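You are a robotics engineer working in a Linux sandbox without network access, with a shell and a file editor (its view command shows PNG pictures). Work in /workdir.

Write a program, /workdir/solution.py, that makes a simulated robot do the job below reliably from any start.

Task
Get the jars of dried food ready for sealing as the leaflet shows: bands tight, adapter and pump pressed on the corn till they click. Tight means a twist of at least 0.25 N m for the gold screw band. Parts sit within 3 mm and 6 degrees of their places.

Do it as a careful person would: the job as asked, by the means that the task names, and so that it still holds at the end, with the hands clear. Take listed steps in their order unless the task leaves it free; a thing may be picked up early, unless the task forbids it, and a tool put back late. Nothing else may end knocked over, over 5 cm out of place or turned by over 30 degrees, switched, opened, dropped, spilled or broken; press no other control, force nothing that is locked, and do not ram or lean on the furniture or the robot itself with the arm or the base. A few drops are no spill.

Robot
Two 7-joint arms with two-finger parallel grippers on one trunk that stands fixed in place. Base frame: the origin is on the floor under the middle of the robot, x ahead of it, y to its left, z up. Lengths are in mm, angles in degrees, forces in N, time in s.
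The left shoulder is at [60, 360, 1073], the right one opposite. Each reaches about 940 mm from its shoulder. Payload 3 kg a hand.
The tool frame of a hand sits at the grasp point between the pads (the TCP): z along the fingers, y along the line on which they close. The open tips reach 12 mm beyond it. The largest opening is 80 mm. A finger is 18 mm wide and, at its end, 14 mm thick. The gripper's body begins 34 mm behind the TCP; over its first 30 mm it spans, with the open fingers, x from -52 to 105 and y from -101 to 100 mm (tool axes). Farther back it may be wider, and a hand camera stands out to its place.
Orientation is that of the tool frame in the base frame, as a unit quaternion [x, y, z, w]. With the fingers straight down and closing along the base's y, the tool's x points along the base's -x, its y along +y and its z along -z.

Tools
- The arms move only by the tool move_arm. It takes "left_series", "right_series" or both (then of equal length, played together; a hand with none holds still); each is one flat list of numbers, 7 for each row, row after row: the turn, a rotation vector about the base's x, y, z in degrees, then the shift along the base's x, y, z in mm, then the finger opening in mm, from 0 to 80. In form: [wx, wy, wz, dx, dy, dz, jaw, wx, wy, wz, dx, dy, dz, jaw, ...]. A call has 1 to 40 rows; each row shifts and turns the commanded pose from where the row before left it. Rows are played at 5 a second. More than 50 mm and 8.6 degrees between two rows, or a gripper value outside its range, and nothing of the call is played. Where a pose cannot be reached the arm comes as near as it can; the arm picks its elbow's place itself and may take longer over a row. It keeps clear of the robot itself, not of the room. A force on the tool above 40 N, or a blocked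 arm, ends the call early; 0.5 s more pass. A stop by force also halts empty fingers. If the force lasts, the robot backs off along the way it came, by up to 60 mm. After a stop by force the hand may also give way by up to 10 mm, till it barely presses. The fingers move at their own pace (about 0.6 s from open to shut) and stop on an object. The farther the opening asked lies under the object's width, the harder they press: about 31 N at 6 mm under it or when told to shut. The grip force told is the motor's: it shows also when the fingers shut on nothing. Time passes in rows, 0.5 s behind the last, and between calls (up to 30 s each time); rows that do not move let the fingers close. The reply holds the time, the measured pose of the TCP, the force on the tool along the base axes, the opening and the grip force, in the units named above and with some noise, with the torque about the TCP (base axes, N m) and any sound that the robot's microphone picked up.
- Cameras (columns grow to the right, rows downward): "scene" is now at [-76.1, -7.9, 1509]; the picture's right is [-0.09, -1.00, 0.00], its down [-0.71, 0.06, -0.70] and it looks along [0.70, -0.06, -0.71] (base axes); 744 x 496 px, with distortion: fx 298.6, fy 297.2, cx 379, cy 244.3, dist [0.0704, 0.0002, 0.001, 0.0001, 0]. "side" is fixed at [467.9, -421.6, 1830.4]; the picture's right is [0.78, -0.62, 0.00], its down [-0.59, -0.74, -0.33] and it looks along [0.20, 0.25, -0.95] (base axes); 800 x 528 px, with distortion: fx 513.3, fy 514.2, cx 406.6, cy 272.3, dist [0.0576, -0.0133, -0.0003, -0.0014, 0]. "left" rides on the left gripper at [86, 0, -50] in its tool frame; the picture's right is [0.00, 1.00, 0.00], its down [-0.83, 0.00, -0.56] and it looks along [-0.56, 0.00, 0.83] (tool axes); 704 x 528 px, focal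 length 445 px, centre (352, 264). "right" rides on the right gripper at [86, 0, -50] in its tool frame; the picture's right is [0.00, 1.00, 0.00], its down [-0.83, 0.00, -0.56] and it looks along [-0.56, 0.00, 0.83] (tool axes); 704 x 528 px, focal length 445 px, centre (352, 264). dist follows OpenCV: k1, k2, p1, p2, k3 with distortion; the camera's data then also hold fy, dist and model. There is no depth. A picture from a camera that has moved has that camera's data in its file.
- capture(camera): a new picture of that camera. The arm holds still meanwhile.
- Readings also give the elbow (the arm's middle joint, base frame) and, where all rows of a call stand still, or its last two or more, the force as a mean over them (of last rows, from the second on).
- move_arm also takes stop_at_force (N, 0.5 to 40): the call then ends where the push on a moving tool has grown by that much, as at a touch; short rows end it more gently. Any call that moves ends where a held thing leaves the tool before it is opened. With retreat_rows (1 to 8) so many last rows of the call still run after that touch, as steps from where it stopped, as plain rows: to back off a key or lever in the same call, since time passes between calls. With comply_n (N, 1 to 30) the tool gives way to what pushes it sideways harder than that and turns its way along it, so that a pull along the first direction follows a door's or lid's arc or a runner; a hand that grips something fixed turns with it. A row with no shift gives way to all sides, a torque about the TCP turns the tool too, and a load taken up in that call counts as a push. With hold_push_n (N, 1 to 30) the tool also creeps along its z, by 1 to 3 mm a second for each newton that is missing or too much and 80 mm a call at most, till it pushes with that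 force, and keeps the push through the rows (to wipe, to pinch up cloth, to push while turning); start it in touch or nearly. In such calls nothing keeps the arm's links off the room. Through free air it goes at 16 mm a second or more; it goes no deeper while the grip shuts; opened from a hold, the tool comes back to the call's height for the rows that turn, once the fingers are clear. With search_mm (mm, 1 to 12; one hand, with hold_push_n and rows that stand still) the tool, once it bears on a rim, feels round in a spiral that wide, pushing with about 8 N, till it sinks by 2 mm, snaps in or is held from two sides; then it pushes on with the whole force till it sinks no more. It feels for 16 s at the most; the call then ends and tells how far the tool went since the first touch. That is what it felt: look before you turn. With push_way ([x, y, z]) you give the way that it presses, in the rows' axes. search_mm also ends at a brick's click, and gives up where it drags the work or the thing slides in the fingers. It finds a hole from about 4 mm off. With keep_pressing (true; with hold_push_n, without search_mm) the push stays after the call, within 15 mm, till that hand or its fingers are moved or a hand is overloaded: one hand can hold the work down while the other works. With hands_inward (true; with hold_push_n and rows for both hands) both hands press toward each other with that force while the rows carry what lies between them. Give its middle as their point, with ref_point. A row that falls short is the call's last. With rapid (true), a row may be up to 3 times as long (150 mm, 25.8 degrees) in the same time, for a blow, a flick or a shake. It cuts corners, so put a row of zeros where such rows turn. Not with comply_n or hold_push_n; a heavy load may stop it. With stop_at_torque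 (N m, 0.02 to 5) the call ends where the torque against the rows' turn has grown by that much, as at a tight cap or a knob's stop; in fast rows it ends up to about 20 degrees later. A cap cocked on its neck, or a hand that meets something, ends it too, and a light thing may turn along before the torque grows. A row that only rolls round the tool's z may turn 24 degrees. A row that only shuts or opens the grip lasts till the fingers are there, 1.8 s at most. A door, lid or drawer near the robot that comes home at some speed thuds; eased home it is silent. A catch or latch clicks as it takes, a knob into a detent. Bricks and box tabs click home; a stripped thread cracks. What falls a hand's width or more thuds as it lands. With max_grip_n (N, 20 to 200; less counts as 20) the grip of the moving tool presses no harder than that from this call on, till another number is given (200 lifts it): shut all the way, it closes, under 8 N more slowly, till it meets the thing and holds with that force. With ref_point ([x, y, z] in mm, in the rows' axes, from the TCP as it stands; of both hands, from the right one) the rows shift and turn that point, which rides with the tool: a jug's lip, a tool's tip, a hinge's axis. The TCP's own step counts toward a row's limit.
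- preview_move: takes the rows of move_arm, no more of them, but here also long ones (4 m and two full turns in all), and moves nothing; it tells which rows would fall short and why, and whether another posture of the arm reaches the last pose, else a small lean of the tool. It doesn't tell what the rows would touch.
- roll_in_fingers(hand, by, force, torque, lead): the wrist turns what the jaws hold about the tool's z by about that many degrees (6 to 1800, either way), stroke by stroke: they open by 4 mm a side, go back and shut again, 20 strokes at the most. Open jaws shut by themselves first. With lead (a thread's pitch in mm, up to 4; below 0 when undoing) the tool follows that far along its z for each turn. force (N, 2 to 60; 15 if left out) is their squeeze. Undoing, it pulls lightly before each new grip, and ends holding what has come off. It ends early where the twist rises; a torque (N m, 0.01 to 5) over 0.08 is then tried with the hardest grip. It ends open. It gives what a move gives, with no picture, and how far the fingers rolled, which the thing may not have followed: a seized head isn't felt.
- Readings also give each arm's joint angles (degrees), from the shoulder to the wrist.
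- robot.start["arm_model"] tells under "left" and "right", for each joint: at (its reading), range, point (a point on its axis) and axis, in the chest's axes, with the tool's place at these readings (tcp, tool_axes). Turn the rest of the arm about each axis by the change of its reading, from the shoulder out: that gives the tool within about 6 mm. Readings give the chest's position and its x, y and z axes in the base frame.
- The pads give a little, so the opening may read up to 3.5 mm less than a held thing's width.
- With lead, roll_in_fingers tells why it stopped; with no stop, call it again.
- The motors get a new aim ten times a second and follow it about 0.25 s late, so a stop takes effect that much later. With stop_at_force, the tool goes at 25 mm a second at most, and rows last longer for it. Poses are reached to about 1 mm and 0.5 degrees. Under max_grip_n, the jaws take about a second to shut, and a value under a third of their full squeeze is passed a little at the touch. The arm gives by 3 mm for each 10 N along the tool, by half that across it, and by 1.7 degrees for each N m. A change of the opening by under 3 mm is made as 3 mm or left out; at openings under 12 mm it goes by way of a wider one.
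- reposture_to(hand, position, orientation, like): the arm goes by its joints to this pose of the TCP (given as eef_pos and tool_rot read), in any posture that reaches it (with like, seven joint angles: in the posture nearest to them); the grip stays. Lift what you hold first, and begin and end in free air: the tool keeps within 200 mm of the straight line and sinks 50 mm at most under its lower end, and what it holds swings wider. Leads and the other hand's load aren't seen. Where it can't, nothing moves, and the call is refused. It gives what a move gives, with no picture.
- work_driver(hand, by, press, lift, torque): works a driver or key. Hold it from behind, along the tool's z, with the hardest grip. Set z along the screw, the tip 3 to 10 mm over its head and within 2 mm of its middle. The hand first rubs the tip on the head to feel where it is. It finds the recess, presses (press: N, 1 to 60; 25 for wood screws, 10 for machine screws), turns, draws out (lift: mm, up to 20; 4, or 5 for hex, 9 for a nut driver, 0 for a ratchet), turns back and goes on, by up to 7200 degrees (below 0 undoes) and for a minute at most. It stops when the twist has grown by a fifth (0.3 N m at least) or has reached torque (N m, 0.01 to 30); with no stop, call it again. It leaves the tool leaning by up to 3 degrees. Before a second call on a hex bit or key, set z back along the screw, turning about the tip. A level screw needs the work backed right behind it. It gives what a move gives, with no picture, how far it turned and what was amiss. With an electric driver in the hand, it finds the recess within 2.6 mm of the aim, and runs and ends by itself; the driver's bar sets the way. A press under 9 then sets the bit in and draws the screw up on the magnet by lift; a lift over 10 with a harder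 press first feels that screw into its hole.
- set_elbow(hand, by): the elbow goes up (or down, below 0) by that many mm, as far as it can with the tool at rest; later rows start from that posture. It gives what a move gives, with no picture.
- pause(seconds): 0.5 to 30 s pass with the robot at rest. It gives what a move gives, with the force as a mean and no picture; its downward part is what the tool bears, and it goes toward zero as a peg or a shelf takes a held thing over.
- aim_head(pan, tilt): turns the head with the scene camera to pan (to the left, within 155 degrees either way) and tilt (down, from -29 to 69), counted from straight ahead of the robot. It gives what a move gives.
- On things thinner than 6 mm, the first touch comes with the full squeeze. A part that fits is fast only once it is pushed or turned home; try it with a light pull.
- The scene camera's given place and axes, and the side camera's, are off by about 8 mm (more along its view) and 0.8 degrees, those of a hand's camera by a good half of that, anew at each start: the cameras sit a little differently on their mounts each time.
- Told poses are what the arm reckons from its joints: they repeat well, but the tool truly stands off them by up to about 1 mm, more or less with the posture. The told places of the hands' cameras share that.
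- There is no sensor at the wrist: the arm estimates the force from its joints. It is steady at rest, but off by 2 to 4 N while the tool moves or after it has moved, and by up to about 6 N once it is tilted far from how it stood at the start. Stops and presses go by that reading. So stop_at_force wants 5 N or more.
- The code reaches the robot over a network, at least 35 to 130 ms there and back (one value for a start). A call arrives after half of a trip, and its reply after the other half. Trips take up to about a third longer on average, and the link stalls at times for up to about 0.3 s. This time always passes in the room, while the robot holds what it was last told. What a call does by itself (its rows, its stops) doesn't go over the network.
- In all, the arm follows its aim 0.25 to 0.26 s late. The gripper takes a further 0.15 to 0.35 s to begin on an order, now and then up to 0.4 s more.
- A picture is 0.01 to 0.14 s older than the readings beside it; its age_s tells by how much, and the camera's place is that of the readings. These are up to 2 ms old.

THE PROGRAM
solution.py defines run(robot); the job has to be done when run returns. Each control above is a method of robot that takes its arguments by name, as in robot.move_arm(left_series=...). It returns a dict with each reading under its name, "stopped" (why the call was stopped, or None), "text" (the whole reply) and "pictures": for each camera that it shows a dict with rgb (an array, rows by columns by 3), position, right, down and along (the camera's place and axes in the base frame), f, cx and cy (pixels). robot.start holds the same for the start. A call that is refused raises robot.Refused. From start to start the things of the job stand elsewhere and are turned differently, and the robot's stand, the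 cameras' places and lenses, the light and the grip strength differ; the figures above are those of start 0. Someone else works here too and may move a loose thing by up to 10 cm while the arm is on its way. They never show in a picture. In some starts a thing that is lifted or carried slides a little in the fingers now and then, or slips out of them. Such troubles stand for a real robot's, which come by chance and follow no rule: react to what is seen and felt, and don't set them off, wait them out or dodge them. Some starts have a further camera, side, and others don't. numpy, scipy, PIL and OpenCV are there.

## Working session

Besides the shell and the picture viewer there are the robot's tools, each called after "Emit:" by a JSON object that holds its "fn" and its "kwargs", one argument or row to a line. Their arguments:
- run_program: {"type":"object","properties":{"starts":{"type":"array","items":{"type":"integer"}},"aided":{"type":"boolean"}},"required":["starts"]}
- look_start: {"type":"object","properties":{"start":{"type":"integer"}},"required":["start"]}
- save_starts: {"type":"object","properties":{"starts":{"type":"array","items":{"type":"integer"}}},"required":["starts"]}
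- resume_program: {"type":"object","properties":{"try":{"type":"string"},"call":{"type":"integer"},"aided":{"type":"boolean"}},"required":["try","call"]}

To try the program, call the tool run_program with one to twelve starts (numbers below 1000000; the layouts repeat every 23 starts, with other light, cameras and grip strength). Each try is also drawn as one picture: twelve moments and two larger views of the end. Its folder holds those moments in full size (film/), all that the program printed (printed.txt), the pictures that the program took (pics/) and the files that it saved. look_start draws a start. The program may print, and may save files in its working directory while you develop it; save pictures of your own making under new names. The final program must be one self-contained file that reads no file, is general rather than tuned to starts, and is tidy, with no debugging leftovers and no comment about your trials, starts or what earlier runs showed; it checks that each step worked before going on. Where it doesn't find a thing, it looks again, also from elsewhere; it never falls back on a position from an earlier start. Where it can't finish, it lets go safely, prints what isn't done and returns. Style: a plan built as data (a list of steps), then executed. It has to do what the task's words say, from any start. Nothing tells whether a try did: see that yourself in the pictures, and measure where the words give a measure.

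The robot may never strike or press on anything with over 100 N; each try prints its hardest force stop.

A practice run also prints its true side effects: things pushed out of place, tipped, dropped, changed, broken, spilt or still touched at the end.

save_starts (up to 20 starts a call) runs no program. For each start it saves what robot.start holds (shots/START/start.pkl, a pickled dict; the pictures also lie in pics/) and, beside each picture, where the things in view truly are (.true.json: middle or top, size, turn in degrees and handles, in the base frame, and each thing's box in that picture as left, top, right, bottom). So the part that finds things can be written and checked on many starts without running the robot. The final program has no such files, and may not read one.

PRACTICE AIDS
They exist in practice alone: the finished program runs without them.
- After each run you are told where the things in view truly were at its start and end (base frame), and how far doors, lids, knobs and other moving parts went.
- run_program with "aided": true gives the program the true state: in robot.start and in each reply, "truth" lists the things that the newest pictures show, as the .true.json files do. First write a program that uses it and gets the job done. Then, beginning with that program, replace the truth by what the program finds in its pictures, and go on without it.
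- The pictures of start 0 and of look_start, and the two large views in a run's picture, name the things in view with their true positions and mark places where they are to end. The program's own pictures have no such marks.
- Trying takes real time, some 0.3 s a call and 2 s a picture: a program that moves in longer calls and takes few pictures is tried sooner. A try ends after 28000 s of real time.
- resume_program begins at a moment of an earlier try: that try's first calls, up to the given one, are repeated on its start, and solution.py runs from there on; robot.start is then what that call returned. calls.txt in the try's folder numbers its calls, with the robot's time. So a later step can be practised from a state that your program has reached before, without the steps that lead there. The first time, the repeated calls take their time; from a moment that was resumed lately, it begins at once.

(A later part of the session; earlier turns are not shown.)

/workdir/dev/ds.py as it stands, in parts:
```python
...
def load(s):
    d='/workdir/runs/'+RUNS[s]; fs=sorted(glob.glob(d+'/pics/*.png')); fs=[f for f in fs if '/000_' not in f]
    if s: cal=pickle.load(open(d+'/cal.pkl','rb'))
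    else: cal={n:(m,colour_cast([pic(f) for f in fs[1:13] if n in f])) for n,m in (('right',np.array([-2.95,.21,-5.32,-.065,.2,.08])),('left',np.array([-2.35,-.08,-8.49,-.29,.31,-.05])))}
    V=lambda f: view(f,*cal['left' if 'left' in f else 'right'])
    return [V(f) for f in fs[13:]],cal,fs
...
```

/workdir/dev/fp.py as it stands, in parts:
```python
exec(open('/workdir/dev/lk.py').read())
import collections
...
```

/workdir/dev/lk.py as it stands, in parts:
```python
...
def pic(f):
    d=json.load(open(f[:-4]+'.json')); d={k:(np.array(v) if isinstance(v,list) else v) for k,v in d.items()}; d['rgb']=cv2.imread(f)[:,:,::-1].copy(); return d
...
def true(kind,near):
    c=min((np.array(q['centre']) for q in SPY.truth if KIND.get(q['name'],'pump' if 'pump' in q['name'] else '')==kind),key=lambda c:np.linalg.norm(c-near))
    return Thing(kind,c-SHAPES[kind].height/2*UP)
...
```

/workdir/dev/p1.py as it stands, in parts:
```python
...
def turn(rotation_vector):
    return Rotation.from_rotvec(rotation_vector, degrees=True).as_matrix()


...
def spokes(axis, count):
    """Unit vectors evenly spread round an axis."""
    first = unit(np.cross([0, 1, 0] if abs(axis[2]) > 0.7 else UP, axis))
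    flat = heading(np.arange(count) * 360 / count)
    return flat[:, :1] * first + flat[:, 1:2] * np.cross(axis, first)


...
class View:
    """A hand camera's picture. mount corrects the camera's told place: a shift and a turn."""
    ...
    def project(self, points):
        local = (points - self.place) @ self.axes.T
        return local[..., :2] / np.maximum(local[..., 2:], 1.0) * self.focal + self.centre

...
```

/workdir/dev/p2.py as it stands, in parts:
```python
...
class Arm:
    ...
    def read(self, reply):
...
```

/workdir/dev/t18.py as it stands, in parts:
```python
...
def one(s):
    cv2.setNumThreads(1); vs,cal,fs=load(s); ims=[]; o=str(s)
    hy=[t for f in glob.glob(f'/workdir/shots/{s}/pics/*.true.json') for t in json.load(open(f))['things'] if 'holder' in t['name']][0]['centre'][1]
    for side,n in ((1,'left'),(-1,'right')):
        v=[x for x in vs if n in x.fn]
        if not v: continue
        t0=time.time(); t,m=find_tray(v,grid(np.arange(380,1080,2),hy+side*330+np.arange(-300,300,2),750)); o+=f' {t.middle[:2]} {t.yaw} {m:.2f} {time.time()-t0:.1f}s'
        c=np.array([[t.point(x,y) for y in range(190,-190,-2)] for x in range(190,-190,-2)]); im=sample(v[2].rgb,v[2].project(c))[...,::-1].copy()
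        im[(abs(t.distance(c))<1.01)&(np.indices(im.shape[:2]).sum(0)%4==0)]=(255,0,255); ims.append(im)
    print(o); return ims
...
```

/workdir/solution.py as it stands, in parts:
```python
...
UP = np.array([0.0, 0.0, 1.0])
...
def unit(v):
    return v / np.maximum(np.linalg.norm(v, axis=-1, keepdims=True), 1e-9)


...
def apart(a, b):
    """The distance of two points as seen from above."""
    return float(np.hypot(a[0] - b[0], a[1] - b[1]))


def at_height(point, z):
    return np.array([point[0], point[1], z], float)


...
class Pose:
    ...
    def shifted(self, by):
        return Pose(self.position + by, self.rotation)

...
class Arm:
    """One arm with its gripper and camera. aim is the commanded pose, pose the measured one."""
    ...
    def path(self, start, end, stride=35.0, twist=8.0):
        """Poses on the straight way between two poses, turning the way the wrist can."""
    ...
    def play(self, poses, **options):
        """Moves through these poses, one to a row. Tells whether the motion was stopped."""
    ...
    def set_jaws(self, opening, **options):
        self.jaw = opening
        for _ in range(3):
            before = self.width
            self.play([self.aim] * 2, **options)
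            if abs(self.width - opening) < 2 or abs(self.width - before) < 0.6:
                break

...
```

Emit:
{"fn": "resume_program", "kwargs": {
  "try": "057_start131",
  "call": 399,
  "aided": true
}}

```text
start 131: the program ran to its end; ended at 781 s after 2 calls; force stops 0; side effects: none; picture: runs/058_start131/film.png
truly, at the start (base frame, mm): jar holder middle [775.0, -177.0, 758.0], turned -95.0 degrees; jar of dried corn middle [654.0, 38.0, 793.0], turned -86.0 degrees; oxygen absorber middle [622.0, 210.0, 752.0], turned -28.0 degrees; gold jar lid middle [641.0, -375.0, 758.0], turned -90.0 degrees; jar of dried peas middle [647.0, 138.0, 793.0], turned -86.0 degrees; oxygen absorber middle [664.0, 271.0, 752.0], turned -173.0 degrees; gold jar lid middle [641.0, -475.0, 758.0], turned -90.0 degrees; jar of dried carrots middle [757.0, 45.0, 793.0], turned -86.0 degrees; oxygen absorber middle [768.0, 251.0, 752.0], turned -86.0 degrees; gold jar lid middle [745.0, -375.0, 758.0], turned -90.0 degrees; jar of dried beets middle [754.0, 174.0, 793.0], turned 180.0 degrees; oxygen absorber middle [864.0, 259.0, 752.0], turned 154.0 degrees; gold jar lid middle [745.0, -475.0, 758.0], turned -90.0 degrees; gold screw band middle [641.0, -575.0, 753.0], turned -90.0 degrees; gold screw band middle [745.0, -575.0, 753.0], turned -90.0 degrees; gold screw band middle [835.0, -523.0, 753.0], turned -170.0 degrees
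truly, at the end (base frame, mm): jar holder middle [643.0, -151.0, 758.0], turned -95.0 degrees; jar of dried corn middle [582.0, -204.0, 808.0], turned -76.0 degrees; oxygen absorber middle [573.0, -207.0, 835.0], turned -76.0 degrees; gold jar lid middle [697.0, -213.0, 857.0], turned -143.0 degrees; jar of dried peas middle [594.0, -89.0, 808.0], turned -66.0 degrees; oxygen absorber middle [708.0, -100.0, 835.0], turned -159.0 degrees; gold jar lid middle [582.0, -204.0, 857.0], turned -79.0 degrees; jar of dried carrots middle [708.0, -99.0, 808.0], turned 168.0 degrees; oxygen absorber middle [593.0, -88.0, 835.0], turned -76.0 degrees; gold jar lid middle [708.0, -100.0, 857.0], turned 173.0 degrees; jar of dried beets middle [697.0, -213.0, 808.0], turned -24.0 degrees; oxygen absorber middle [698.0, -214.0, 835.0], turned 84.0 degrees; gold jar lid middle [594.0, -89.0, 857.0], turned -100.0 degrees; gold screw band middle [697.0, -213.0, 852.0], turned -60.0 degrees; gold screw band middle [594.0, -89.0, 852.0], turned -46.0 degrees; gold screw band middle [708.0, -99.0, 852.0], turned -102.0 degrees
OFFSET corn [-9. -3.] yaw -76.0 -76.0; OFFSET peas [-1.  1.] yaw -66.0 -76.0; OFFSET carrots [ 0. -1.] yaw 168.0 -159.0; OFFSET beets [ 1. -1.] yaw -24.0 84.0;
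```

Emit:
{"fn": "resume_program", "kwargs": {
  "try": "057_start127",
  "call": 267,
  "aided": true
}}

```text
start 127: the program ran to its end; ended at 511 s after 2 calls; force stops 0; side effects: none; picture: runs/059_start127/film.png
truly, at the start (base frame, mm): jar holder middle [757.0, -74.0, 758.0], turned -177.0 degrees; jar of dried corn middle [592.0, 140.0, 793.0], turned -91.0 degrees; oxygen absorber middle [568.0, 320.0, 752.0], turned -123.0 degrees; gold jar lid middle [593.0, -268.0, 758.0], turned -91.0 degrees; jar of dried peas middle [593.0, 240.0, 793.0], turned -91.0 degrees; oxygen absorber middle [654.0, 344.0, 752.0], turned -91.0 degrees; gold jar lid middle [590.0, -368.0, 758.0], turned -91.0 degrees; jar of dried carrots middle [696.0, 138.0, 793.0], turned -91.0 degrees; oxygen absorber middle [716.0, 359.0, 752.0], turned -13.0 degrees; gold jar lid middle [697.0, -271.0, 758.0], turned -91.0 degrees; jar of dried beets middle [697.0, 238.0, 793.0], turned -91.0 degrees; oxygen absorber middle [784.0, 254.0, 752.0], turned -96.0 degrees; gold jar lid middle [694.0, -371.0, 758.0], turned -91.0 degrees; gold screw band middle [588.0, -468.0, 753.0], turned -91.0 degrees; gold screw band middle [692.0, -471.0, 753.0], turned -91.0 degrees; gold screw band middle [809.0, -395.0, 753.0], turned -20.0 degrees
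truly, at the end (base frame, mm): jar holder middle [704.0, -61.0, 758.0], turned -178.0 degrees; jar of dried corn middle [645.0, -9.0, 808.0], turned -110.0 degrees; oxygen absorber middle [644.0, -8.0, 835.0], turned -164.0 degrees; gold jar lid middle [650.0, -124.0, 857.0], turned -91.0 degrees; jar of dried peas middle [761.0, -4.0, 808.0], turned 179.0 degrees; oxygen absorber middle [765.0, -120.0, 835.0], turned 169.0 degrees; gold jar lid middle [645.0, -9.0, 857.0], turned -71.0 degrees; jar of dried carrots middle [764.0, -121.0, 808.0], turned -50.0 degrees; oxygen absorber middle [650.0, -124.0, 835.0], turned 30.0 degrees; gold jar lid middle [765.0, -120.0, 857.0], turned -161.0 degrees; jar of dried beets middle [650.0, -124.0, 808.0], turned -161.0 degrees; oxygen absorber middle [761.0, -4.0, 835.0], turned -85.0 degrees; gold jar lid middle [761.0, -4.0, 857.0], turned -4.0 degrees; gold screw band middle [588.0, -468.0, 753.0], turned -91.0 degrees; gold screw band middle [761.0, -4.0, 856.0], turned -12.0 degrees; gold screw band middle [809.0, -395.0, 753.0], turned -20.0 degrees
OFFSET corn [-1.  1.] yaw -110.0 -164.0; OFFSET peas [0. 0.] yaw 179.0 -85.0; OFFSET carrots [1. 1.] yaw -50.0 169.0; OFFSET beets [0. 0.] yaw -161.0 30.0;
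```

Emit:
{"fn": "resume_program", "kwargs": {
  "try": "057_start125",
  "call": 307,
  "aided": true
}}

```text
start 125: the program ran to its end; ended at 608 s after 2 calls; force stops 0; side effects: none; picture: runs/060_start125/film.png
truly, at the start (base frame, mm): jar holder middle [765.0, -158.0, 758.0], turned -89.0 degrees; jar of dried corn middle [643.0, 39.0, 793.0], turned -88.0 degrees; oxygen absorber middle [594.0, 263.0, 752.0], turned -60.0 degrees; gold jar lid middle [634.0, -361.0, 758.0], turned -93.0 degrees; jar of dried peas middle [639.0, 139.0, 793.0], turned -88.0 degrees; oxygen absorber middle [694.0, 247.0, 752.0], turned -88.0 degrees; gold jar lid middle [629.0, -461.0, 758.0], turned -93.0 degrees; jar of dried carrots middle [747.0, 44.0, 793.0], turned -88.0 degrees; oxygen absorber middle [781.0, 276.0, 752.0], turned -103.0 degrees; gold jar lid middle [738.0, -366.0, 758.0], turned -93.0 degrees; jar of dried beets middle [743.0, 144.0, 793.0], turned -88.0 degrees; oxygen absorber middle [869.0, 187.0, 752.0], turned -59.0 degrees; gold jar lid middle [733.0, -466.0, 758.0], turned -93.0 degrees; gold screw band middle [624.0, -560.0, 753.0], turned -93.0 degrees; gold screw band middle [728.0, -566.0, 753.0], turned -93.0 degrees; gold screw band middle [832.0, -571.0, 753.0], turned -93.0 degrees
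truly, at the end (base frame, mm): jar holder middle [647.0, -143.0, 758.0], turned -90.0 degrees; jar of dried corn middle [594.0, -201.0, 808.0], turned -77.0 degrees; oxygen absorber middle [707.0, -201.0, 835.0], turned 177.0 degrees; gold jar lid middle [708.0, -201.0, 857.0], turned -93.0 degrees; jar of dried peas middle [593.0, -86.0, 808.0], turned -154.0 degrees; oxygen absorber middle [592.0, -87.0, 835.0], turned -84.0 degrees; gold jar lid middle [594.0, -201.0, 857.0], turned -73.0 degrees; jar of dried carrots middle [708.0, -85.0, 808.0], turned -167.0 degrees; oxygen absorber middle [594.0, -201.0, 835.0], turned -143.0 degrees; gold jar lid middle [708.0, -85.0, 857.0], turned -149.0 degrees; jar of dried beets middle [707.0, -201.0, 808.0], turned 122.0 degrees; oxygen absorber middle [709.0, -84.0, 835.0], turned -159.0 degrees; gold jar lid middle [593.0, -86.0, 857.0], turned -109.0 degrees; gold screw band middle [708.0, -85.0, 856.0], turned -93.0 degrees; gold screw band middle [593.0, -86.0, 852.0], turned -46.0 degrees; gold screw band middle [832.0, -571.0, 753.0], turned -93.0 degrees
OFFSET corn [0. 0.] yaw -77.0 -143.0; OFFSET peas [-1. -1.] yaw -154.0 -84.0; OFFSET carrots [1. 1.] yaw -167.0 -159.0; OFFSET beets [0. 0.] yaw 122.0 177.0;
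```

```bash
cd /workdir; cp dev/final_057.py solution.py
```

```text
(no output)
```

```bash
cd /workdir; cat dev/p[1-4].py > solution.py; cat > dev/peek2.py <<'E'

def run(robot):
    def note(tag,r):
        T={}
        for c in ('right','scene'):
            for t in robot.capture(camera=c).get('truth') or []: T[t['name'],tuple(t['centre'])]=t
        print(tag,r['right_eef_pos'],'F',r['right_contact_force'],'T',r['right_wrist_torque'],*[(t['name'][-5:],t['centre'],t.get('tilt')) for t in T.values() if apart(t['centre'],r['right_eef_pos'])<25 and 'lid' not in t['name']])
    class Spy:
        start=dict(robot.start,pictures={k:{'rgb':np.full((9,9,3),99,np.uint8)} for k in ('left','right')})
        def move_arm(s,**k): s.last=robot.move_arm(**k); return s.last
    spy=Spy(); a=Arm(spy,'right'); a.jaw=0; note('pushed',robot.start)
    band=a.width>50; force=24 if band else 20
    brace=8*unit(np.array([-1,-1,0.])) if band else 0*UP
    outward=0.11*force*unit(at_height(a.aim.position-a.shoulder,0))
    a.play(a.path(a.aim,a.aim.shifted(0.5*force*UP+0.85*(outward-brace)),3)); note('eased',spy.last)
    a.set_jaws(80 if band else 52); note('opened',spy.last)
E
cat dev/peek2.py >> solution.py
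```

```text
(no output)
```

Emit:
{"fn": "resume_program", "kwargs": {
  "try": "057_start131",
  "call": 395,
  "aided": true
}}

```text
start 131: the program ran to its end; ended at 779 s after 8 calls; force stops 0; side effects: none; picture: runs/061_start131/film.png
truly, at the start (base frame, mm): jar holder middle [775.0, -177.0, 758.0], turned -95.0 degrees; jar of dried corn middle [654.0, 38.0, 793.0], turned -86.0 degrees; oxygen absorber middle [622.0, 210.0, 752.0], turned -28.0 degrees; gold jar lid middle [641.0, -375.0, 758.0], turned -90.0 degrees; jar of dried peas middle [647.0, 138.0, 793.0], turned -86.0 degrees; oxygen absorber middle [664.0, 271.0, 752.0], turned -173.0 degrees; gold jar lid middle [641.0, -475.0, 758.0], turned -90.0 degrees; jar of dried carrots middle [757.0, 45.0, 793.0], turned -86.0 degrees; oxygen absorber middle [768.0, 251.0, 752.0], turned -86.0 degrees; gold jar lid middle [745.0, -375.0, 758.0], turned -90.0 degrees; jar of dried beets middle [754.0, 174.0, 793.0], turned 180.0 degrees; oxygen absorber middle [864.0, 259.0, 752.0], turned 154.0 degrees; gold jar lid middle [745.0, -475.0, 758.0], turned -90.0 degrees; gold screw band middle [641.0, -575.0, 753.0], turned -90.0 degrees; gold screw band middle [745.0, -575.0, 753.0], turned -90.0 degrees; gold screw band middle [835.0, -523.0, 753.0], turned -170.0 degrees
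truly, at the end (base frame, mm): jar holder middle [643.0, -151.0, 758.0], turned -95.0 degrees; jar of dried corn middle [582.0, -204.0, 808.0], turned -76.0 degrees; oxygen absorber middle [573.0, -207.0, 835.0], turned -76.0 degrees; gold jar lid middle [697.0, -213.0, 857.0], turned -143.0 degrees; jar of dried peas middle [594.0, -89.0, 808.0], turned -66.0 degrees; oxygen absorber middle [708.0, -100.0, 835.0], turned -159.0 degrees; gold jar lid middle [582.0, -203.0, 857.0], turned -78.0 degrees; jar of dried carrots middle [708.0, -99.0, 808.0], turned 168.0 degrees; oxygen absorber middle [593.0, -88.0, 835.0], turned -76.0 degrees; gold jar lid middle [708.0, -100.0, 857.0], turned 173.0 degrees; jar of dried beets middle [697.0, -213.0, 808.0], turned -24.0 degrees; oxygen absorber middle [698.0, -214.0, 835.0], turned 84.0 degrees; gold jar lid middle [594.0, -89.0, 857.0], turned -100.0 degrees; gold screw band middle [697.0, -213.0, 852.0], turned -60.0 degrees; gold screw band middle [594.0, -89.0, 852.0], turned -46.0 degrees; gold screw band middle [708.0, -99.0, 852.0], turned -102.0 degrees
pushed [582.6, -206.0, 886.5] F [0.3, 3.1, 15.2] T [-0.04, -0.01, 0.02] (' corn', [583.0, -205.0, 808.0], 0) ('orber', [574.0, -208.0, 835.0], 0)
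eased [581.8, -205.9, 887.1] F [1.3, 0.8, -4.9] T [-0.1, -0.14, 0.0] (' corn', [582.0, -204.0, 808.0], 0) ('orber', [573.0, -207.0, 835.0], 0)
opened [581.9, -205.9, 888.3] F [-0.1, 0.6, -1.2] T [-0.11, -0.03, -0.04] (' corn', [582.0, -204.0, 808.0], 0) ('orber', [573.0, -207.0, 835.0], 0)
```

Emit:
{"fn": "resume_program", "kwargs": {
  "try": "057_start127",
  "call": 281,
  "aided": true
}}

```text
start 127: the program ran to its end; ended at 551 s after 8 calls; force stops 0; side effects: none; picture: runs/062_start127/film.png
truly, at the start (base frame, mm): jar holder middle [757.0, -74.0, 758.0], turned -177.0 degrees; jar of dried corn middle [592.0, 140.0, 793.0], turned -91.0 degrees; oxygen absorber middle [568.0, 320.0, 752.0], turned -123.0 degrees; gold jar lid middle [593.0, -268.0, 758.0], turned -91.0 degrees; jar of dried peas middle [593.0, 240.0, 793.0], turned -91.0 degrees; oxygen absorber middle [654.0, 344.0, 752.0], turned -91.0 degrees; gold jar lid middle [590.0, -368.0, 758.0], turned -91.0 degrees; jar of dried carrots middle [696.0, 138.0, 793.0], turned -91.0 degrees; oxygen absorber middle [716.0, 359.0, 752.0], turned -13.0 degrees; gold jar lid middle [697.0, -271.0, 758.0], turned -91.0 degrees; jar of dried beets middle [697.0, 238.0, 793.0], turned -91.0 degrees; oxygen absorber middle [784.0, 254.0, 752.0], turned -96.0 degrees; gold jar lid middle [694.0, -371.0, 758.0], turned -91.0 degrees; gold screw band middle [588.0, -468.0, 753.0], turned -91.0 degrees; gold screw band middle [692.0, -471.0, 753.0], turned -91.0 degrees; gold screw band middle [809.0, -395.0, 753.0], turned -20.0 degrees
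truly, at the end (base frame, mm): jar holder middle [704.0, -61.0, 758.0], turned -178.0 degrees; jar of dried corn middle [645.0, -9.0, 808.0], turned -110.0 degrees; gold jar lid middle [650.0, -124.0, 857.0], turned -91.0 degrees; jar of dried peas middle [760.0, -4.0, 808.0], turned 162.0 degrees; gold jar lid middle [645.0, -9.0, 857.0], turned -71.0 degrees; jar of dried carrots middle [764.0, -121.0, 808.0], turned -50.0 degrees; gold jar lid middle [765.0, -120.0, 857.0], turned -161.0 degrees; jar of dried beets middle [650.0, -124.0, 808.0], turned -161.0 degrees; gold jar lid middle [761.0, -4.0, 857.0], turned -20.0 degrees; gold screw band middle [588.0, -468.0, 753.0], turned -91.0 degrees; gold screw band middle [760.0, -4.0, 852.0], turned 55.0 degrees; gold screw band middle [809.0, -395.0, 753.0], turned -20.0 degrees; teal jar adapter middle [800.0, -288.0, 769.0], turned -91.0 degrees; cordless vacuum pump middle [898.0, 312.0, 760.0], turned -2.0 degrees; pump cradle middle [801.0, 187.0, 753.0], turned -91.0 degrees; filled jar tray middle [697.0, 238.0, 745.0], turned -91.0 degrees
pushed [755.5, -9.1, 853.5] F [3.6, -0.7, 24.3] T [0.25, 0.54, 0.37] (' peas', [759.0, -6.0, 808.0], 1) (' band', [758.0, -5.0, 852.0], 1)
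eased [757.9, -6.2, 853.9] F [-6.0, -6.3, 10.7] T [0.08, 0.55, -0.19] (' peas', [761.0, -3.0, 809.0], 1) (' band', [761.0, -2.0, 852.0], 1) (' band', [761.0, -3.0, 852.0], 1)
opened [757.8, -6.2, 853.9] F [0.9, -0.7, -0.5] T [0.09, 0.05, -0.19] (' peas', [760.0, -4.0, 808.0], 0) (' band', [760.0, -4.0, 852.0], 0)
```

```bash
cd /workdir; cp dev/final_057.py solution.py
```

```text
(no output)
```

```bash
cd /workdir; python - <<'E'
exec(open('/workdir/dev/lk.py').read())
f=glob.glob('/workdir/shots/0/**/*left*.true.json',recursive=True)[0]; T=json.load(open(f)); T=T if isinstance(T,list) else T[list(T)[-1]]
p=pic(f.replace('.true.json','.png')); v=View(p,np.array([-2.03,-1.0,-7.3,-.16,.39,.02]),np.zeros(2,np.float32))
for t in T:
    if 'absorber' in t['name'] or 'dried' in t['name']:
        c=np.array(t['centre']); s=np.array(t['size'])/2
        q=v.project(c+(np.array(list(product((-1,1),repeat=3)))*s)@turn(t['yaw']*UP).T)
        r=v.project(np.concatenate([c+s[0]*spokes(UP,72)+k*s[2]*UP for k in (1,-1)]))
        print({k:t[k] for k in t if k not in('centre','size','yaw','tilt')},np.r_[q.min(0),q.max(0)],np.r_[r.min(0),r.max(0)])
E
```

```text
{'name': 'jar of dried corn', 'foot_top_z': [744.0, 842.0], 'box': [281, 140, 380, 275]} [267.9 137.  382.2 279.3] [273.4 137.  380.2 279.2]
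{'name': 'oxygen absorber', 'foot_top_z': [744.0, 760.0], 'box': [553, 148, 604, 194]} [547.  145.9 610.4 194.1] [551.5 145.9 604.3 194.1]
{'name': 'jar of dried peas', 'foot_top_z': [744.0, 842.0], 'box': [409, 115, 529, 251]} [399.7 101.4 536.8 266. ] [407.5 112.1 534.7 256.4]
{'name': 'oxygen absorber', 'foot_top_z': [744.0, 760.0], 'box': [559, 239, 604, 278]} [552.8 231.7 607.  283.9] [556.9 237.5 603.6 278.6]
{'name': 'jar of dried carrots', 'foot_top_z': [744.0, 842.0], 'box': [293, 260, 376, 374]} [282.5 244.9 377.3 377. ] [286.3 245.  375.9 376.9]
{'name': 'oxygen absorber', 'foot_top_z': [744.0, 760.0]} [438.2 318.1 475.6 356.2] [438.7 319.7 475.3 354.7]
{'name': 'jar of dried beets', 'foot_top_z': [744.0, 842.0], 'box': [401, 248, 495, 374]} [397.2 245.  507.5 377.3] [399.1 245.1 499.6 377.2]
{'name': 'oxygen absorber', 'foot_top_z': [740.0, 756.0], 'box': [416, 392, 447, 418]} [410.2 385.  450.3 421.5] [414.7 388.4 446.1 418.3]
```

```bash
cd /workdir; ls dev; md5sum solution.py dev/final_057.py
```

```text
a.png
ad.py
b.png
b122.py
bak042
bak046
bak050
base0.py
base1.py
cl.py
det.pkl
dr.py
ds.py
e.py
e1.py
e2.py
e3.py
e4.py
e5.py
e6.py
e7.py
e8.py
ed.py
ends.py
ends_051.png
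ends_052.png
ends_057.png
ev.py
final_051.py
final_057.py
fl.pkl
fl.py
fl2.py
fp.py
ik.py
ld.py
leaf.png
lg.sh
lk.py
m2.py
mk.py
mont.py
p1.py
p2.py
p3.py
p4.py
pb.py
peek.py
peek2.py
pl.py
se.py
side0.png
side12.png
side18.png
side6.png
t.py
t1.py
t10.py
t11.py
t110.png
t12.py
t13.py
t14.py
t15.py
t16.py
t17.py
t18.py
t19.py
t2.py
t20.py
t21.py
t22.py
t23.py
t24.py
t3.py
t4.py
t5.py
t6.py
t7.py
t8.py
t9.py
tail.py
tile.py
tr.py
ty.py
u.py
v0.py
x1.py
x2.py
x3.py
x4.py
x5.py
x6.py
x7.py
x8.py
x9.py
5d969af7f94d51b20ce3de69732ac7a7  solution.py
5d969af7f94d51b20ce3de69732ac7a7  dev/final_057.py
```

```bash
cd /workdir/dev; cat p2.py
```

```text
# ---------------------------------------------------------------------------------------------
# Moving
# ---------------------------------------------------------------------------------------------

OPEN = 80.0                                 # the jaws' widest opening
FULL_SQUEEZE = 200                          # as a limit of the grip, this lifts it
REACH = 712.0                               # from the shoulder to the middle of the wrist
UPPER_ARM, FOREARM = 326.6, 392.8
WRIST_SPAN = 148.0                          # how far the tool may roll from its middle position
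SAG = 50.0                                  # how far the hand may sink when it goes by the joints
CAMERA = np.array([86.0, 0.0, -50.0])       # the hand camera in the tool's frame
CAMERA_AXIS = np.array([-0.5624, 0.0, 0.8268])
HAND_BODY = np.array([[(-24, -102, -60), (24, 102, -34)], [(-33, -102, -100), (33, 102, -60)],
                      [(-53, -20, -86), (114, 20, -44)], [(-48, -48, -290), (48, 48, -100)]])


class Trouble(Exception):
    """Something did not go as it should."""


def attitude(yaw, pitch=0.0):
    """Fingers down, the camera toward the robot at yaw 0. A negative pitch lifts the camera."""
    return turn([0, 0, yaw]) @ turn([0, 180 - pitch, 0])


def watching(target, distance, rotation):
    """The pose of this orientation in which the camera looks at a target."""
    return Pose(target - rotation @ (CAMERA + distance * CAMERA_AXIS), rotation)


def swing(start, end):
    """The shortest turn that takes one direction to another."""
    axis = np.cross(start, end)
    angle = np.degrees(np.arctan2(np.linalg.norm(axis), start @ end))
    return angle * (unit(axis) if np.linalg.norm(axis) > 1e-6 else spokes(start, 1)[0])


def lean_of(pose):
    return float(np.linalg.norm(swing(-UP, pose.rotation[:, 2])))


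def finger_boxes(opening):
    """The fingers as boxes (low corner, high corner) in the tool's frame."""
    half = opening / 2
    finger = np.array([[(-9, half, -10), (9, half + 14.5, 12)],
                       [(-11, half + 3, -34), (11, half + 27, -10)]])
    return np.concatenate([finger, np.sort(finger * [1, -1, 1], axis=1)])


def fingertips(pose, opening):
    return pose.to_base(np.array([(0, side * (opening / 2 + 7), 12) for side in (1, -1)]))


def hand_boxes(opening):
    return np.concatenate([finger_boxes(opening), HAND_BODY])


def corners(boxes):
    return boxes[:, list(product((0, 1), repeat=3)), [0, 1, 2]]


def clearance(pose, opening, points):
    """How near the hand comes to any of these points."""
    boxes = hand_boxes(opening)
    local = pose.to_tool(points)[:, None]
    outside = np.maximum(np.maximum(boxes[:, 0] - local, local - boxes[:, 1]), 0)
    return float(np.sqrt((outside ** 2).sum(-1).min(initial=1e4)))


class Arm:
    """One arm with its gripper and camera. aim is the commanded pose, pose the measured one."""

    def __init__(self, robot, name):
        self.robot, self.name = robot, name
        self.side = 1 if name == "left" else -1
        self.shoulder = np.array([60.0, 360.0 * self.side, 1073.0])
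        self.mount = np.zeros(6)
        self.cast = colour_cast([robot.start["pictures"][name]])
        self.load = None
        self.heard = ""
        self.read(robot.start)
        self.aim, self.jaw = self.pose, OPEN

    def read(self, reply):
        rotation = Rotation.from_quat(reply[f"{self.name}_tool_rot"]).as_matrix()
        self.pose = Pose(np.array(reply[f"{self.name}_eef_pos"], float), rotation)
        self.joints = list(reply[f"{self.name}_joint angles"])
        self.width = reply[f"{self.name}_gripper_width"]
        self.torque = np.array(reply[f"{self.name}_wrist_torque"], float)
        self.stopped = reply["stopped"]
        self.heard += " ".join(line for line in reply["text"].splitlines() if "heard" in line)

    # -- what it can reach

    def middle_yaw(self, position):
        return bearing(position - self.shoulder) - 45 * self.side

    def posture(self, pose):
        """With the elbow up: the wrist's distance from the shoulder, its bend and its roll."""
        fingers = pose.rotation[:, 2]
        forearm = last_joint = pose.position - 207 * fingers - self.shoulder
        for _ in range(3):
            offset = unit(forearm - (forearm @ fingers) * fingers)
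            wrist = last_joint - 88 * offset
            length, ahead = np.linalg.norm(wrist), unit(at_height(wrist, 0))
            cosine = (length ** 2 + FOREARM ** 2 - UPPER_ARM ** 2) / (2 * length * FOREARM)
            dip = 0.21 + np.arccos(min(cosine, 1)) - np.arcsin(wrist[2] / length)
            forearm = np.cos(dip) * ahead - np.sin(dip) * UP
        downward = np.degrees(-fingers @ (np.sin(dip) * ahead + np.cos(dip) * UP))
        sideways = 40 * (fingers[0] * ahead[1] - fingers[1] * ahead[0]) ** 2
        return length, downward + sideways, wrap(bearing(-offset @ pose.rotation) + 45 * self.side)

    def slack(self, pose):
        """How far this pose is from the arm's limits; below 0 beyond them."""
        length, bend, roll = self.posture(pose)
        return min(REACH - length, 3 * (bend - 8), 2 * (WRIST_SPAN - abs(roll)))

    def wrist(self, pose):
        """The tool's lean as a rotation vector, and its roll from the wrist's middle position."""
        lean = swing(-UP, pose.rotation[:, 2])
        yaw = bearing(-turn(-lean) @ pose.rotation[:, 0])
        roll = self.posture(pose)[2]
        return lean, roll + wrap(yaw - self.middle_yaw(pose.position) - roll)

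    def posed(self, position, lean, roll):
        return Pose(position, turn(lean) @ attitude(self.middle_yaw(position) + roll))

    def upright(self, position, roll=0.0):
        return self.posed(position, np.zeros(3), roll)

    def across(self, position, line):
        """The upright pose in which the jaws shut along a line."""
        return self.upright(position, (bearing(line) - self.middle_yaw(position)) % 180 - 90)

    def pointing(self, target, distance, roll):
        """A pose that points the fingers at a target, as upright as the arm's length allows."""
        sideways = unit(np.cross(target - self.shoulder, UP))
        poses = [self.posed(target + distance * turn(lean * sideways) @ UP, lean * sideways, roll)
                 for lean in range(0, 50, 5)]
        return next((pose for pose in poses if self.slack(pose) > 30), poses[-1])

    def viewpoint(self, target, distance):
        """A pose from which the camera looks down on a target."""
        def cost(pose):
            slant = np.linalg.norm(swing(-UP, pose.rotation @ CAMERA_AXIS))
            outward = pose.rotation[:, 2] @ unit(at_height(target - self.shoulder, 0))
            return (slant + 0.4 * lean_of(pose) + 5 * max(0, 30 - self.slack(pose))
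                    + 0.05 * abs(self.wrist(pose)[1]) + 50 * max(0, -outward))

        return min((watching(target, distance, attitude(yaw, pitch))
                    for yaw in range(0, 360, 15) for pitch in (0, -12, -24)), key=cost)

    # -- motion

    def path(self, start, end, stride=35.0, twist=8.0):
        """Poses on the straight way between two poses, turning the way the wrist can."""
        first, last = (np.hstack([pose.position, *self.wrist(pose)]) for pose in (start, end))
        change = last - first
        swung = self.middle_yaw(end.position) - self.middle_yaw(start.position)
        count = max(np.linalg.norm(change[:3]) / stride,
                    (np.linalg.norm(change[3:6]) + abs(change[6] + swung) + abs(swung) / 3) / twist)
        steps = np.linspace(first, last, int(count) + 2)[1:]
        return [self.posed(step[:3], step[3:6], step[6]) for step in steps]

    def route(self, waypoints, stride):
        legs = zip((self.aim, *waypoints), waypoints)
        return [pose for start, end in legs for pose in self.path(start, end, stride)]

    def play(self, poses, **options):
        """Moves through these poses, one to a row. Tells whether the motion was stopped."""
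        for first in range(0, len(poses), 40):
            rows = []
            for pose in poses[first:first + 40]:
                rows += [*turn_between(self.aim.rotation, pose.rotation),
                         *(pose.position - self.aim.position), self.jaw]
                self.aim = pose
            series = {f"{self.name}_series": [float(value) for value in rows]}
            self.read(self.robot.move_arm(**series, **options))
            self.follow_up()
            if self.stopped:
                return True
        return False

    def follow_up(self):
        """Draws the aim toward the measured pose, which scatters a little about the true aim."""
        shift = self.pose.position - self.aim.position
        twist = turn_between(self.aim.rotation, self.pose.rotation)
        lost = self.stopped or np.linalg.norm(shift) > 1.6 or np.linalg.norm(twist) > 1.2
        share = 1.0 if lost else 0.3
        self.aim = self.aim.turned(share * twist, self.aim.position).shifted(share * shift)

    def move(self, *waypoints, stride=35.0):
        """Moves through free air."""
        stopped = self.play(self.route(waypoints, stride))
        self.check_load()
        if stopped:
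            raise Trouble(f"the {self.name} arm was stopped: {self.stopped}")
        if np.linalg.norm(self.pose.position - waypoints[-1].position) > 12:
            raise Trouble(f"the {self.name} arm fell short")

    def feel(self, force, *waypoints):
        """Moves slowly and stops at a touch. Tells whether it touched."""
        touched = self.play(self.route(waypoints, 4.5), stop_at_force=force)
        self.check_load()
        return touched

    def probe(self, goal, short, spacing):
        """Feels its way down to a pose, or at most so far short of it. Where something is in the
        way, it tries at spots round about. Unlike rubbing, this does not shake the work."""
        for number in range(24):
            spot = goal.shifted(0.6 * spacing * np.sqrt(number) * heading(137.5 * number))
            if number:
                lifted = self.aim.shifted(2 * UP)
                self.move(lifted, spot.raised_to(lifted.position[2]))
            self.feel(6, spot)
            if self.pose.position[2] < goal.position[2] + short:
                return
        raise Trouble(f"the {self.load.kind} does not go down to its seat")

    def push(self, force, poses=None, brace=0 * UP, **options):
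        """Presses down, at rest or on the way through these poses, and then eases off.

        Under such a load the arm gives upward and outward, so the rows draw it inward. brace is
        a further shift, made once the push has built up. Returns the last twist on the tool.
        """
        outward = 0.11 * force * unit(at_height(self.aim.position - self.shoulder, 0))
        poses = [pose.shifted(brace * np.clip(row / 6 - 0.5, 0, 1) - outward * min(1, row / 3))
                 for row, pose in enumerate(poses or [self.aim] * 8, 1)]
        if self.play(poses, hold_push_n=force, push_way=[0, 0, -1], **options):
            return options["stop_at_torque"] if "torque" in self.stopped else self.torque[2]
        twist = self.torque[2]
        eased = self.aim.shifted(0.5 * force * UP + 0.85 * (outward - brace))
        self.play(self.path(self.aim, eased, 3))
        return twist

    def hang(self, goal):
        """How far the hand and its load reach below the TCP on the way to a pose."""
        points = corners(hand_boxes(OPEN)).reshape(-1, 3)
        if self.load:
            points = np.concatenate([points, self.load.skin()])
        return max(-(points @ pose.rotation[2]).min()
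                   for pose in [self.aim] + self.path(self.aim, goal))

    def travel(self, goal, ceiling):
        """Goes to a pose with the hand and its load above the ceiling on the way."""
        height = ceiling + self.hang(goal)
        self.move(self.aim.raised_to(height), goal.raised_to(height), goal)

    def needs_unrolling(self):
        """With the upper arm rolled, the elbow swings far out as the hand is drawn straight back.
        An open jar is carried straight all the same, for it has to stay level."""
        return abs(self.joints[2]) > 30 and not (self.load and self.load.kind in FOODS)

    def unroll(self, goal, ceiling):
        """Goes to an upright pose by the joints, to end with the elbow straight up."""
        height = ceiling + self.hang(goal) + SAG
        self.play(self.path(self.aim, self.aim.raised_to(height)))
        over, inward = goal.raised_to(height), -self.side * bearing(goal.position - self.shoulder)
        with suppress(self.robot.Refused):
            self.read(self.robot.reposture_to(
                hand=self.name, position=over.position.tolist(),
                orientation=Rotation.from_matrix(over.rotation).as_quat().tolist(),
                like=[inward, 0, 0, 120, 0, 60, -45]))
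            self.aim = over
            self.follow_up()
        self.travel(goal, ceiling)

    def set_jaws(self, opening, **options):
        self.jaw = opening
        for _ in range(3):
            before = self.width
            self.play([self.aim] * 2, **options)
            if abs(self.width - opening) < 2 or abs(self.width - before) < 0.6:
                break

    def grip(self, pose, width, squeeze=FULL_SQUEEZE):
        """Feels its way to a pose and shuts the jaws on something of this width."""
        self.feel(8, pose.backed(-0.8 * pose.to_tool(self.aim.position)[2]), pose)
        if np.linalg.norm(self.pose.position - pose.position) > 3:
            raise Trouble("the fingers met something on their way in")
        opening = self.jaw
        self.set_jaws(0, max_grip_n=squeeze)
        shut = self.width
        if abs(shut - width) > 3:
            self.set_jaws(opening)
            raise Trouble(f"the jaws shut to {shut:.0f} mm instead of {width:.0f} mm")

    def release(self, opening):
        """Lets go and draws the hand back."""
        self.load = None
        self.set_jaws(opening)
        self.move(self.aim.backed(HOVER), stride=20)

    def find_load(self, view):
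        """Sees how the load sits between the jaws, and leaves it out of the picture's account.
        Glass shows too many edges to be searched for widely."""
        def fitted(guess):
            return fit(view, guess, (3, 1, 3, 0.3, 4, 0), pose.rotation)

        pose = self.pose
        best = kept = fitted(pose.carrying(self.load))
        slips = () if kept.kind in FOODS else product((0, -4, 4, -8, 8), (0, -2.5, 2.5))
        for tilt, depth in slips:
            slid = pose.turned(tilt * pose.rotation[:, 1], pose.position)
            guess = slid.shifted(depth * view.axes[2]).carrying(self.load)
            thing = fitted(slide_to_edges(view, guess, 8.5, view.axes[:2] * [[0.2], [0.6]]))
            if thing.edges > max(best.edges, kept.edges + 0.12):
                best = thing
        if best.edges > 0.5:
            self.load = pose.holding(best)
        view.hide(pose.carrying(self.load).skin())

    def check_load(self):
        if self.load and self.width < HOLDS[self.load.kind].width - 6:
            kind, self.load = self.load.kind, None
            raise Trouble(f"the {kind} slipped out of the fingers")

    def look(self):
        """A picture from the hand's camera, with the fingers left out of account."""
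        picture = self.robot.capture(camera=self.name)["pictures"][self.name]
        view = View(picture, self.mount, self.cast)
        view.hide(*self.pose.to_base(corners(finger_boxes(self.width) + np.array([[-1], [1]]))))
        return view
```

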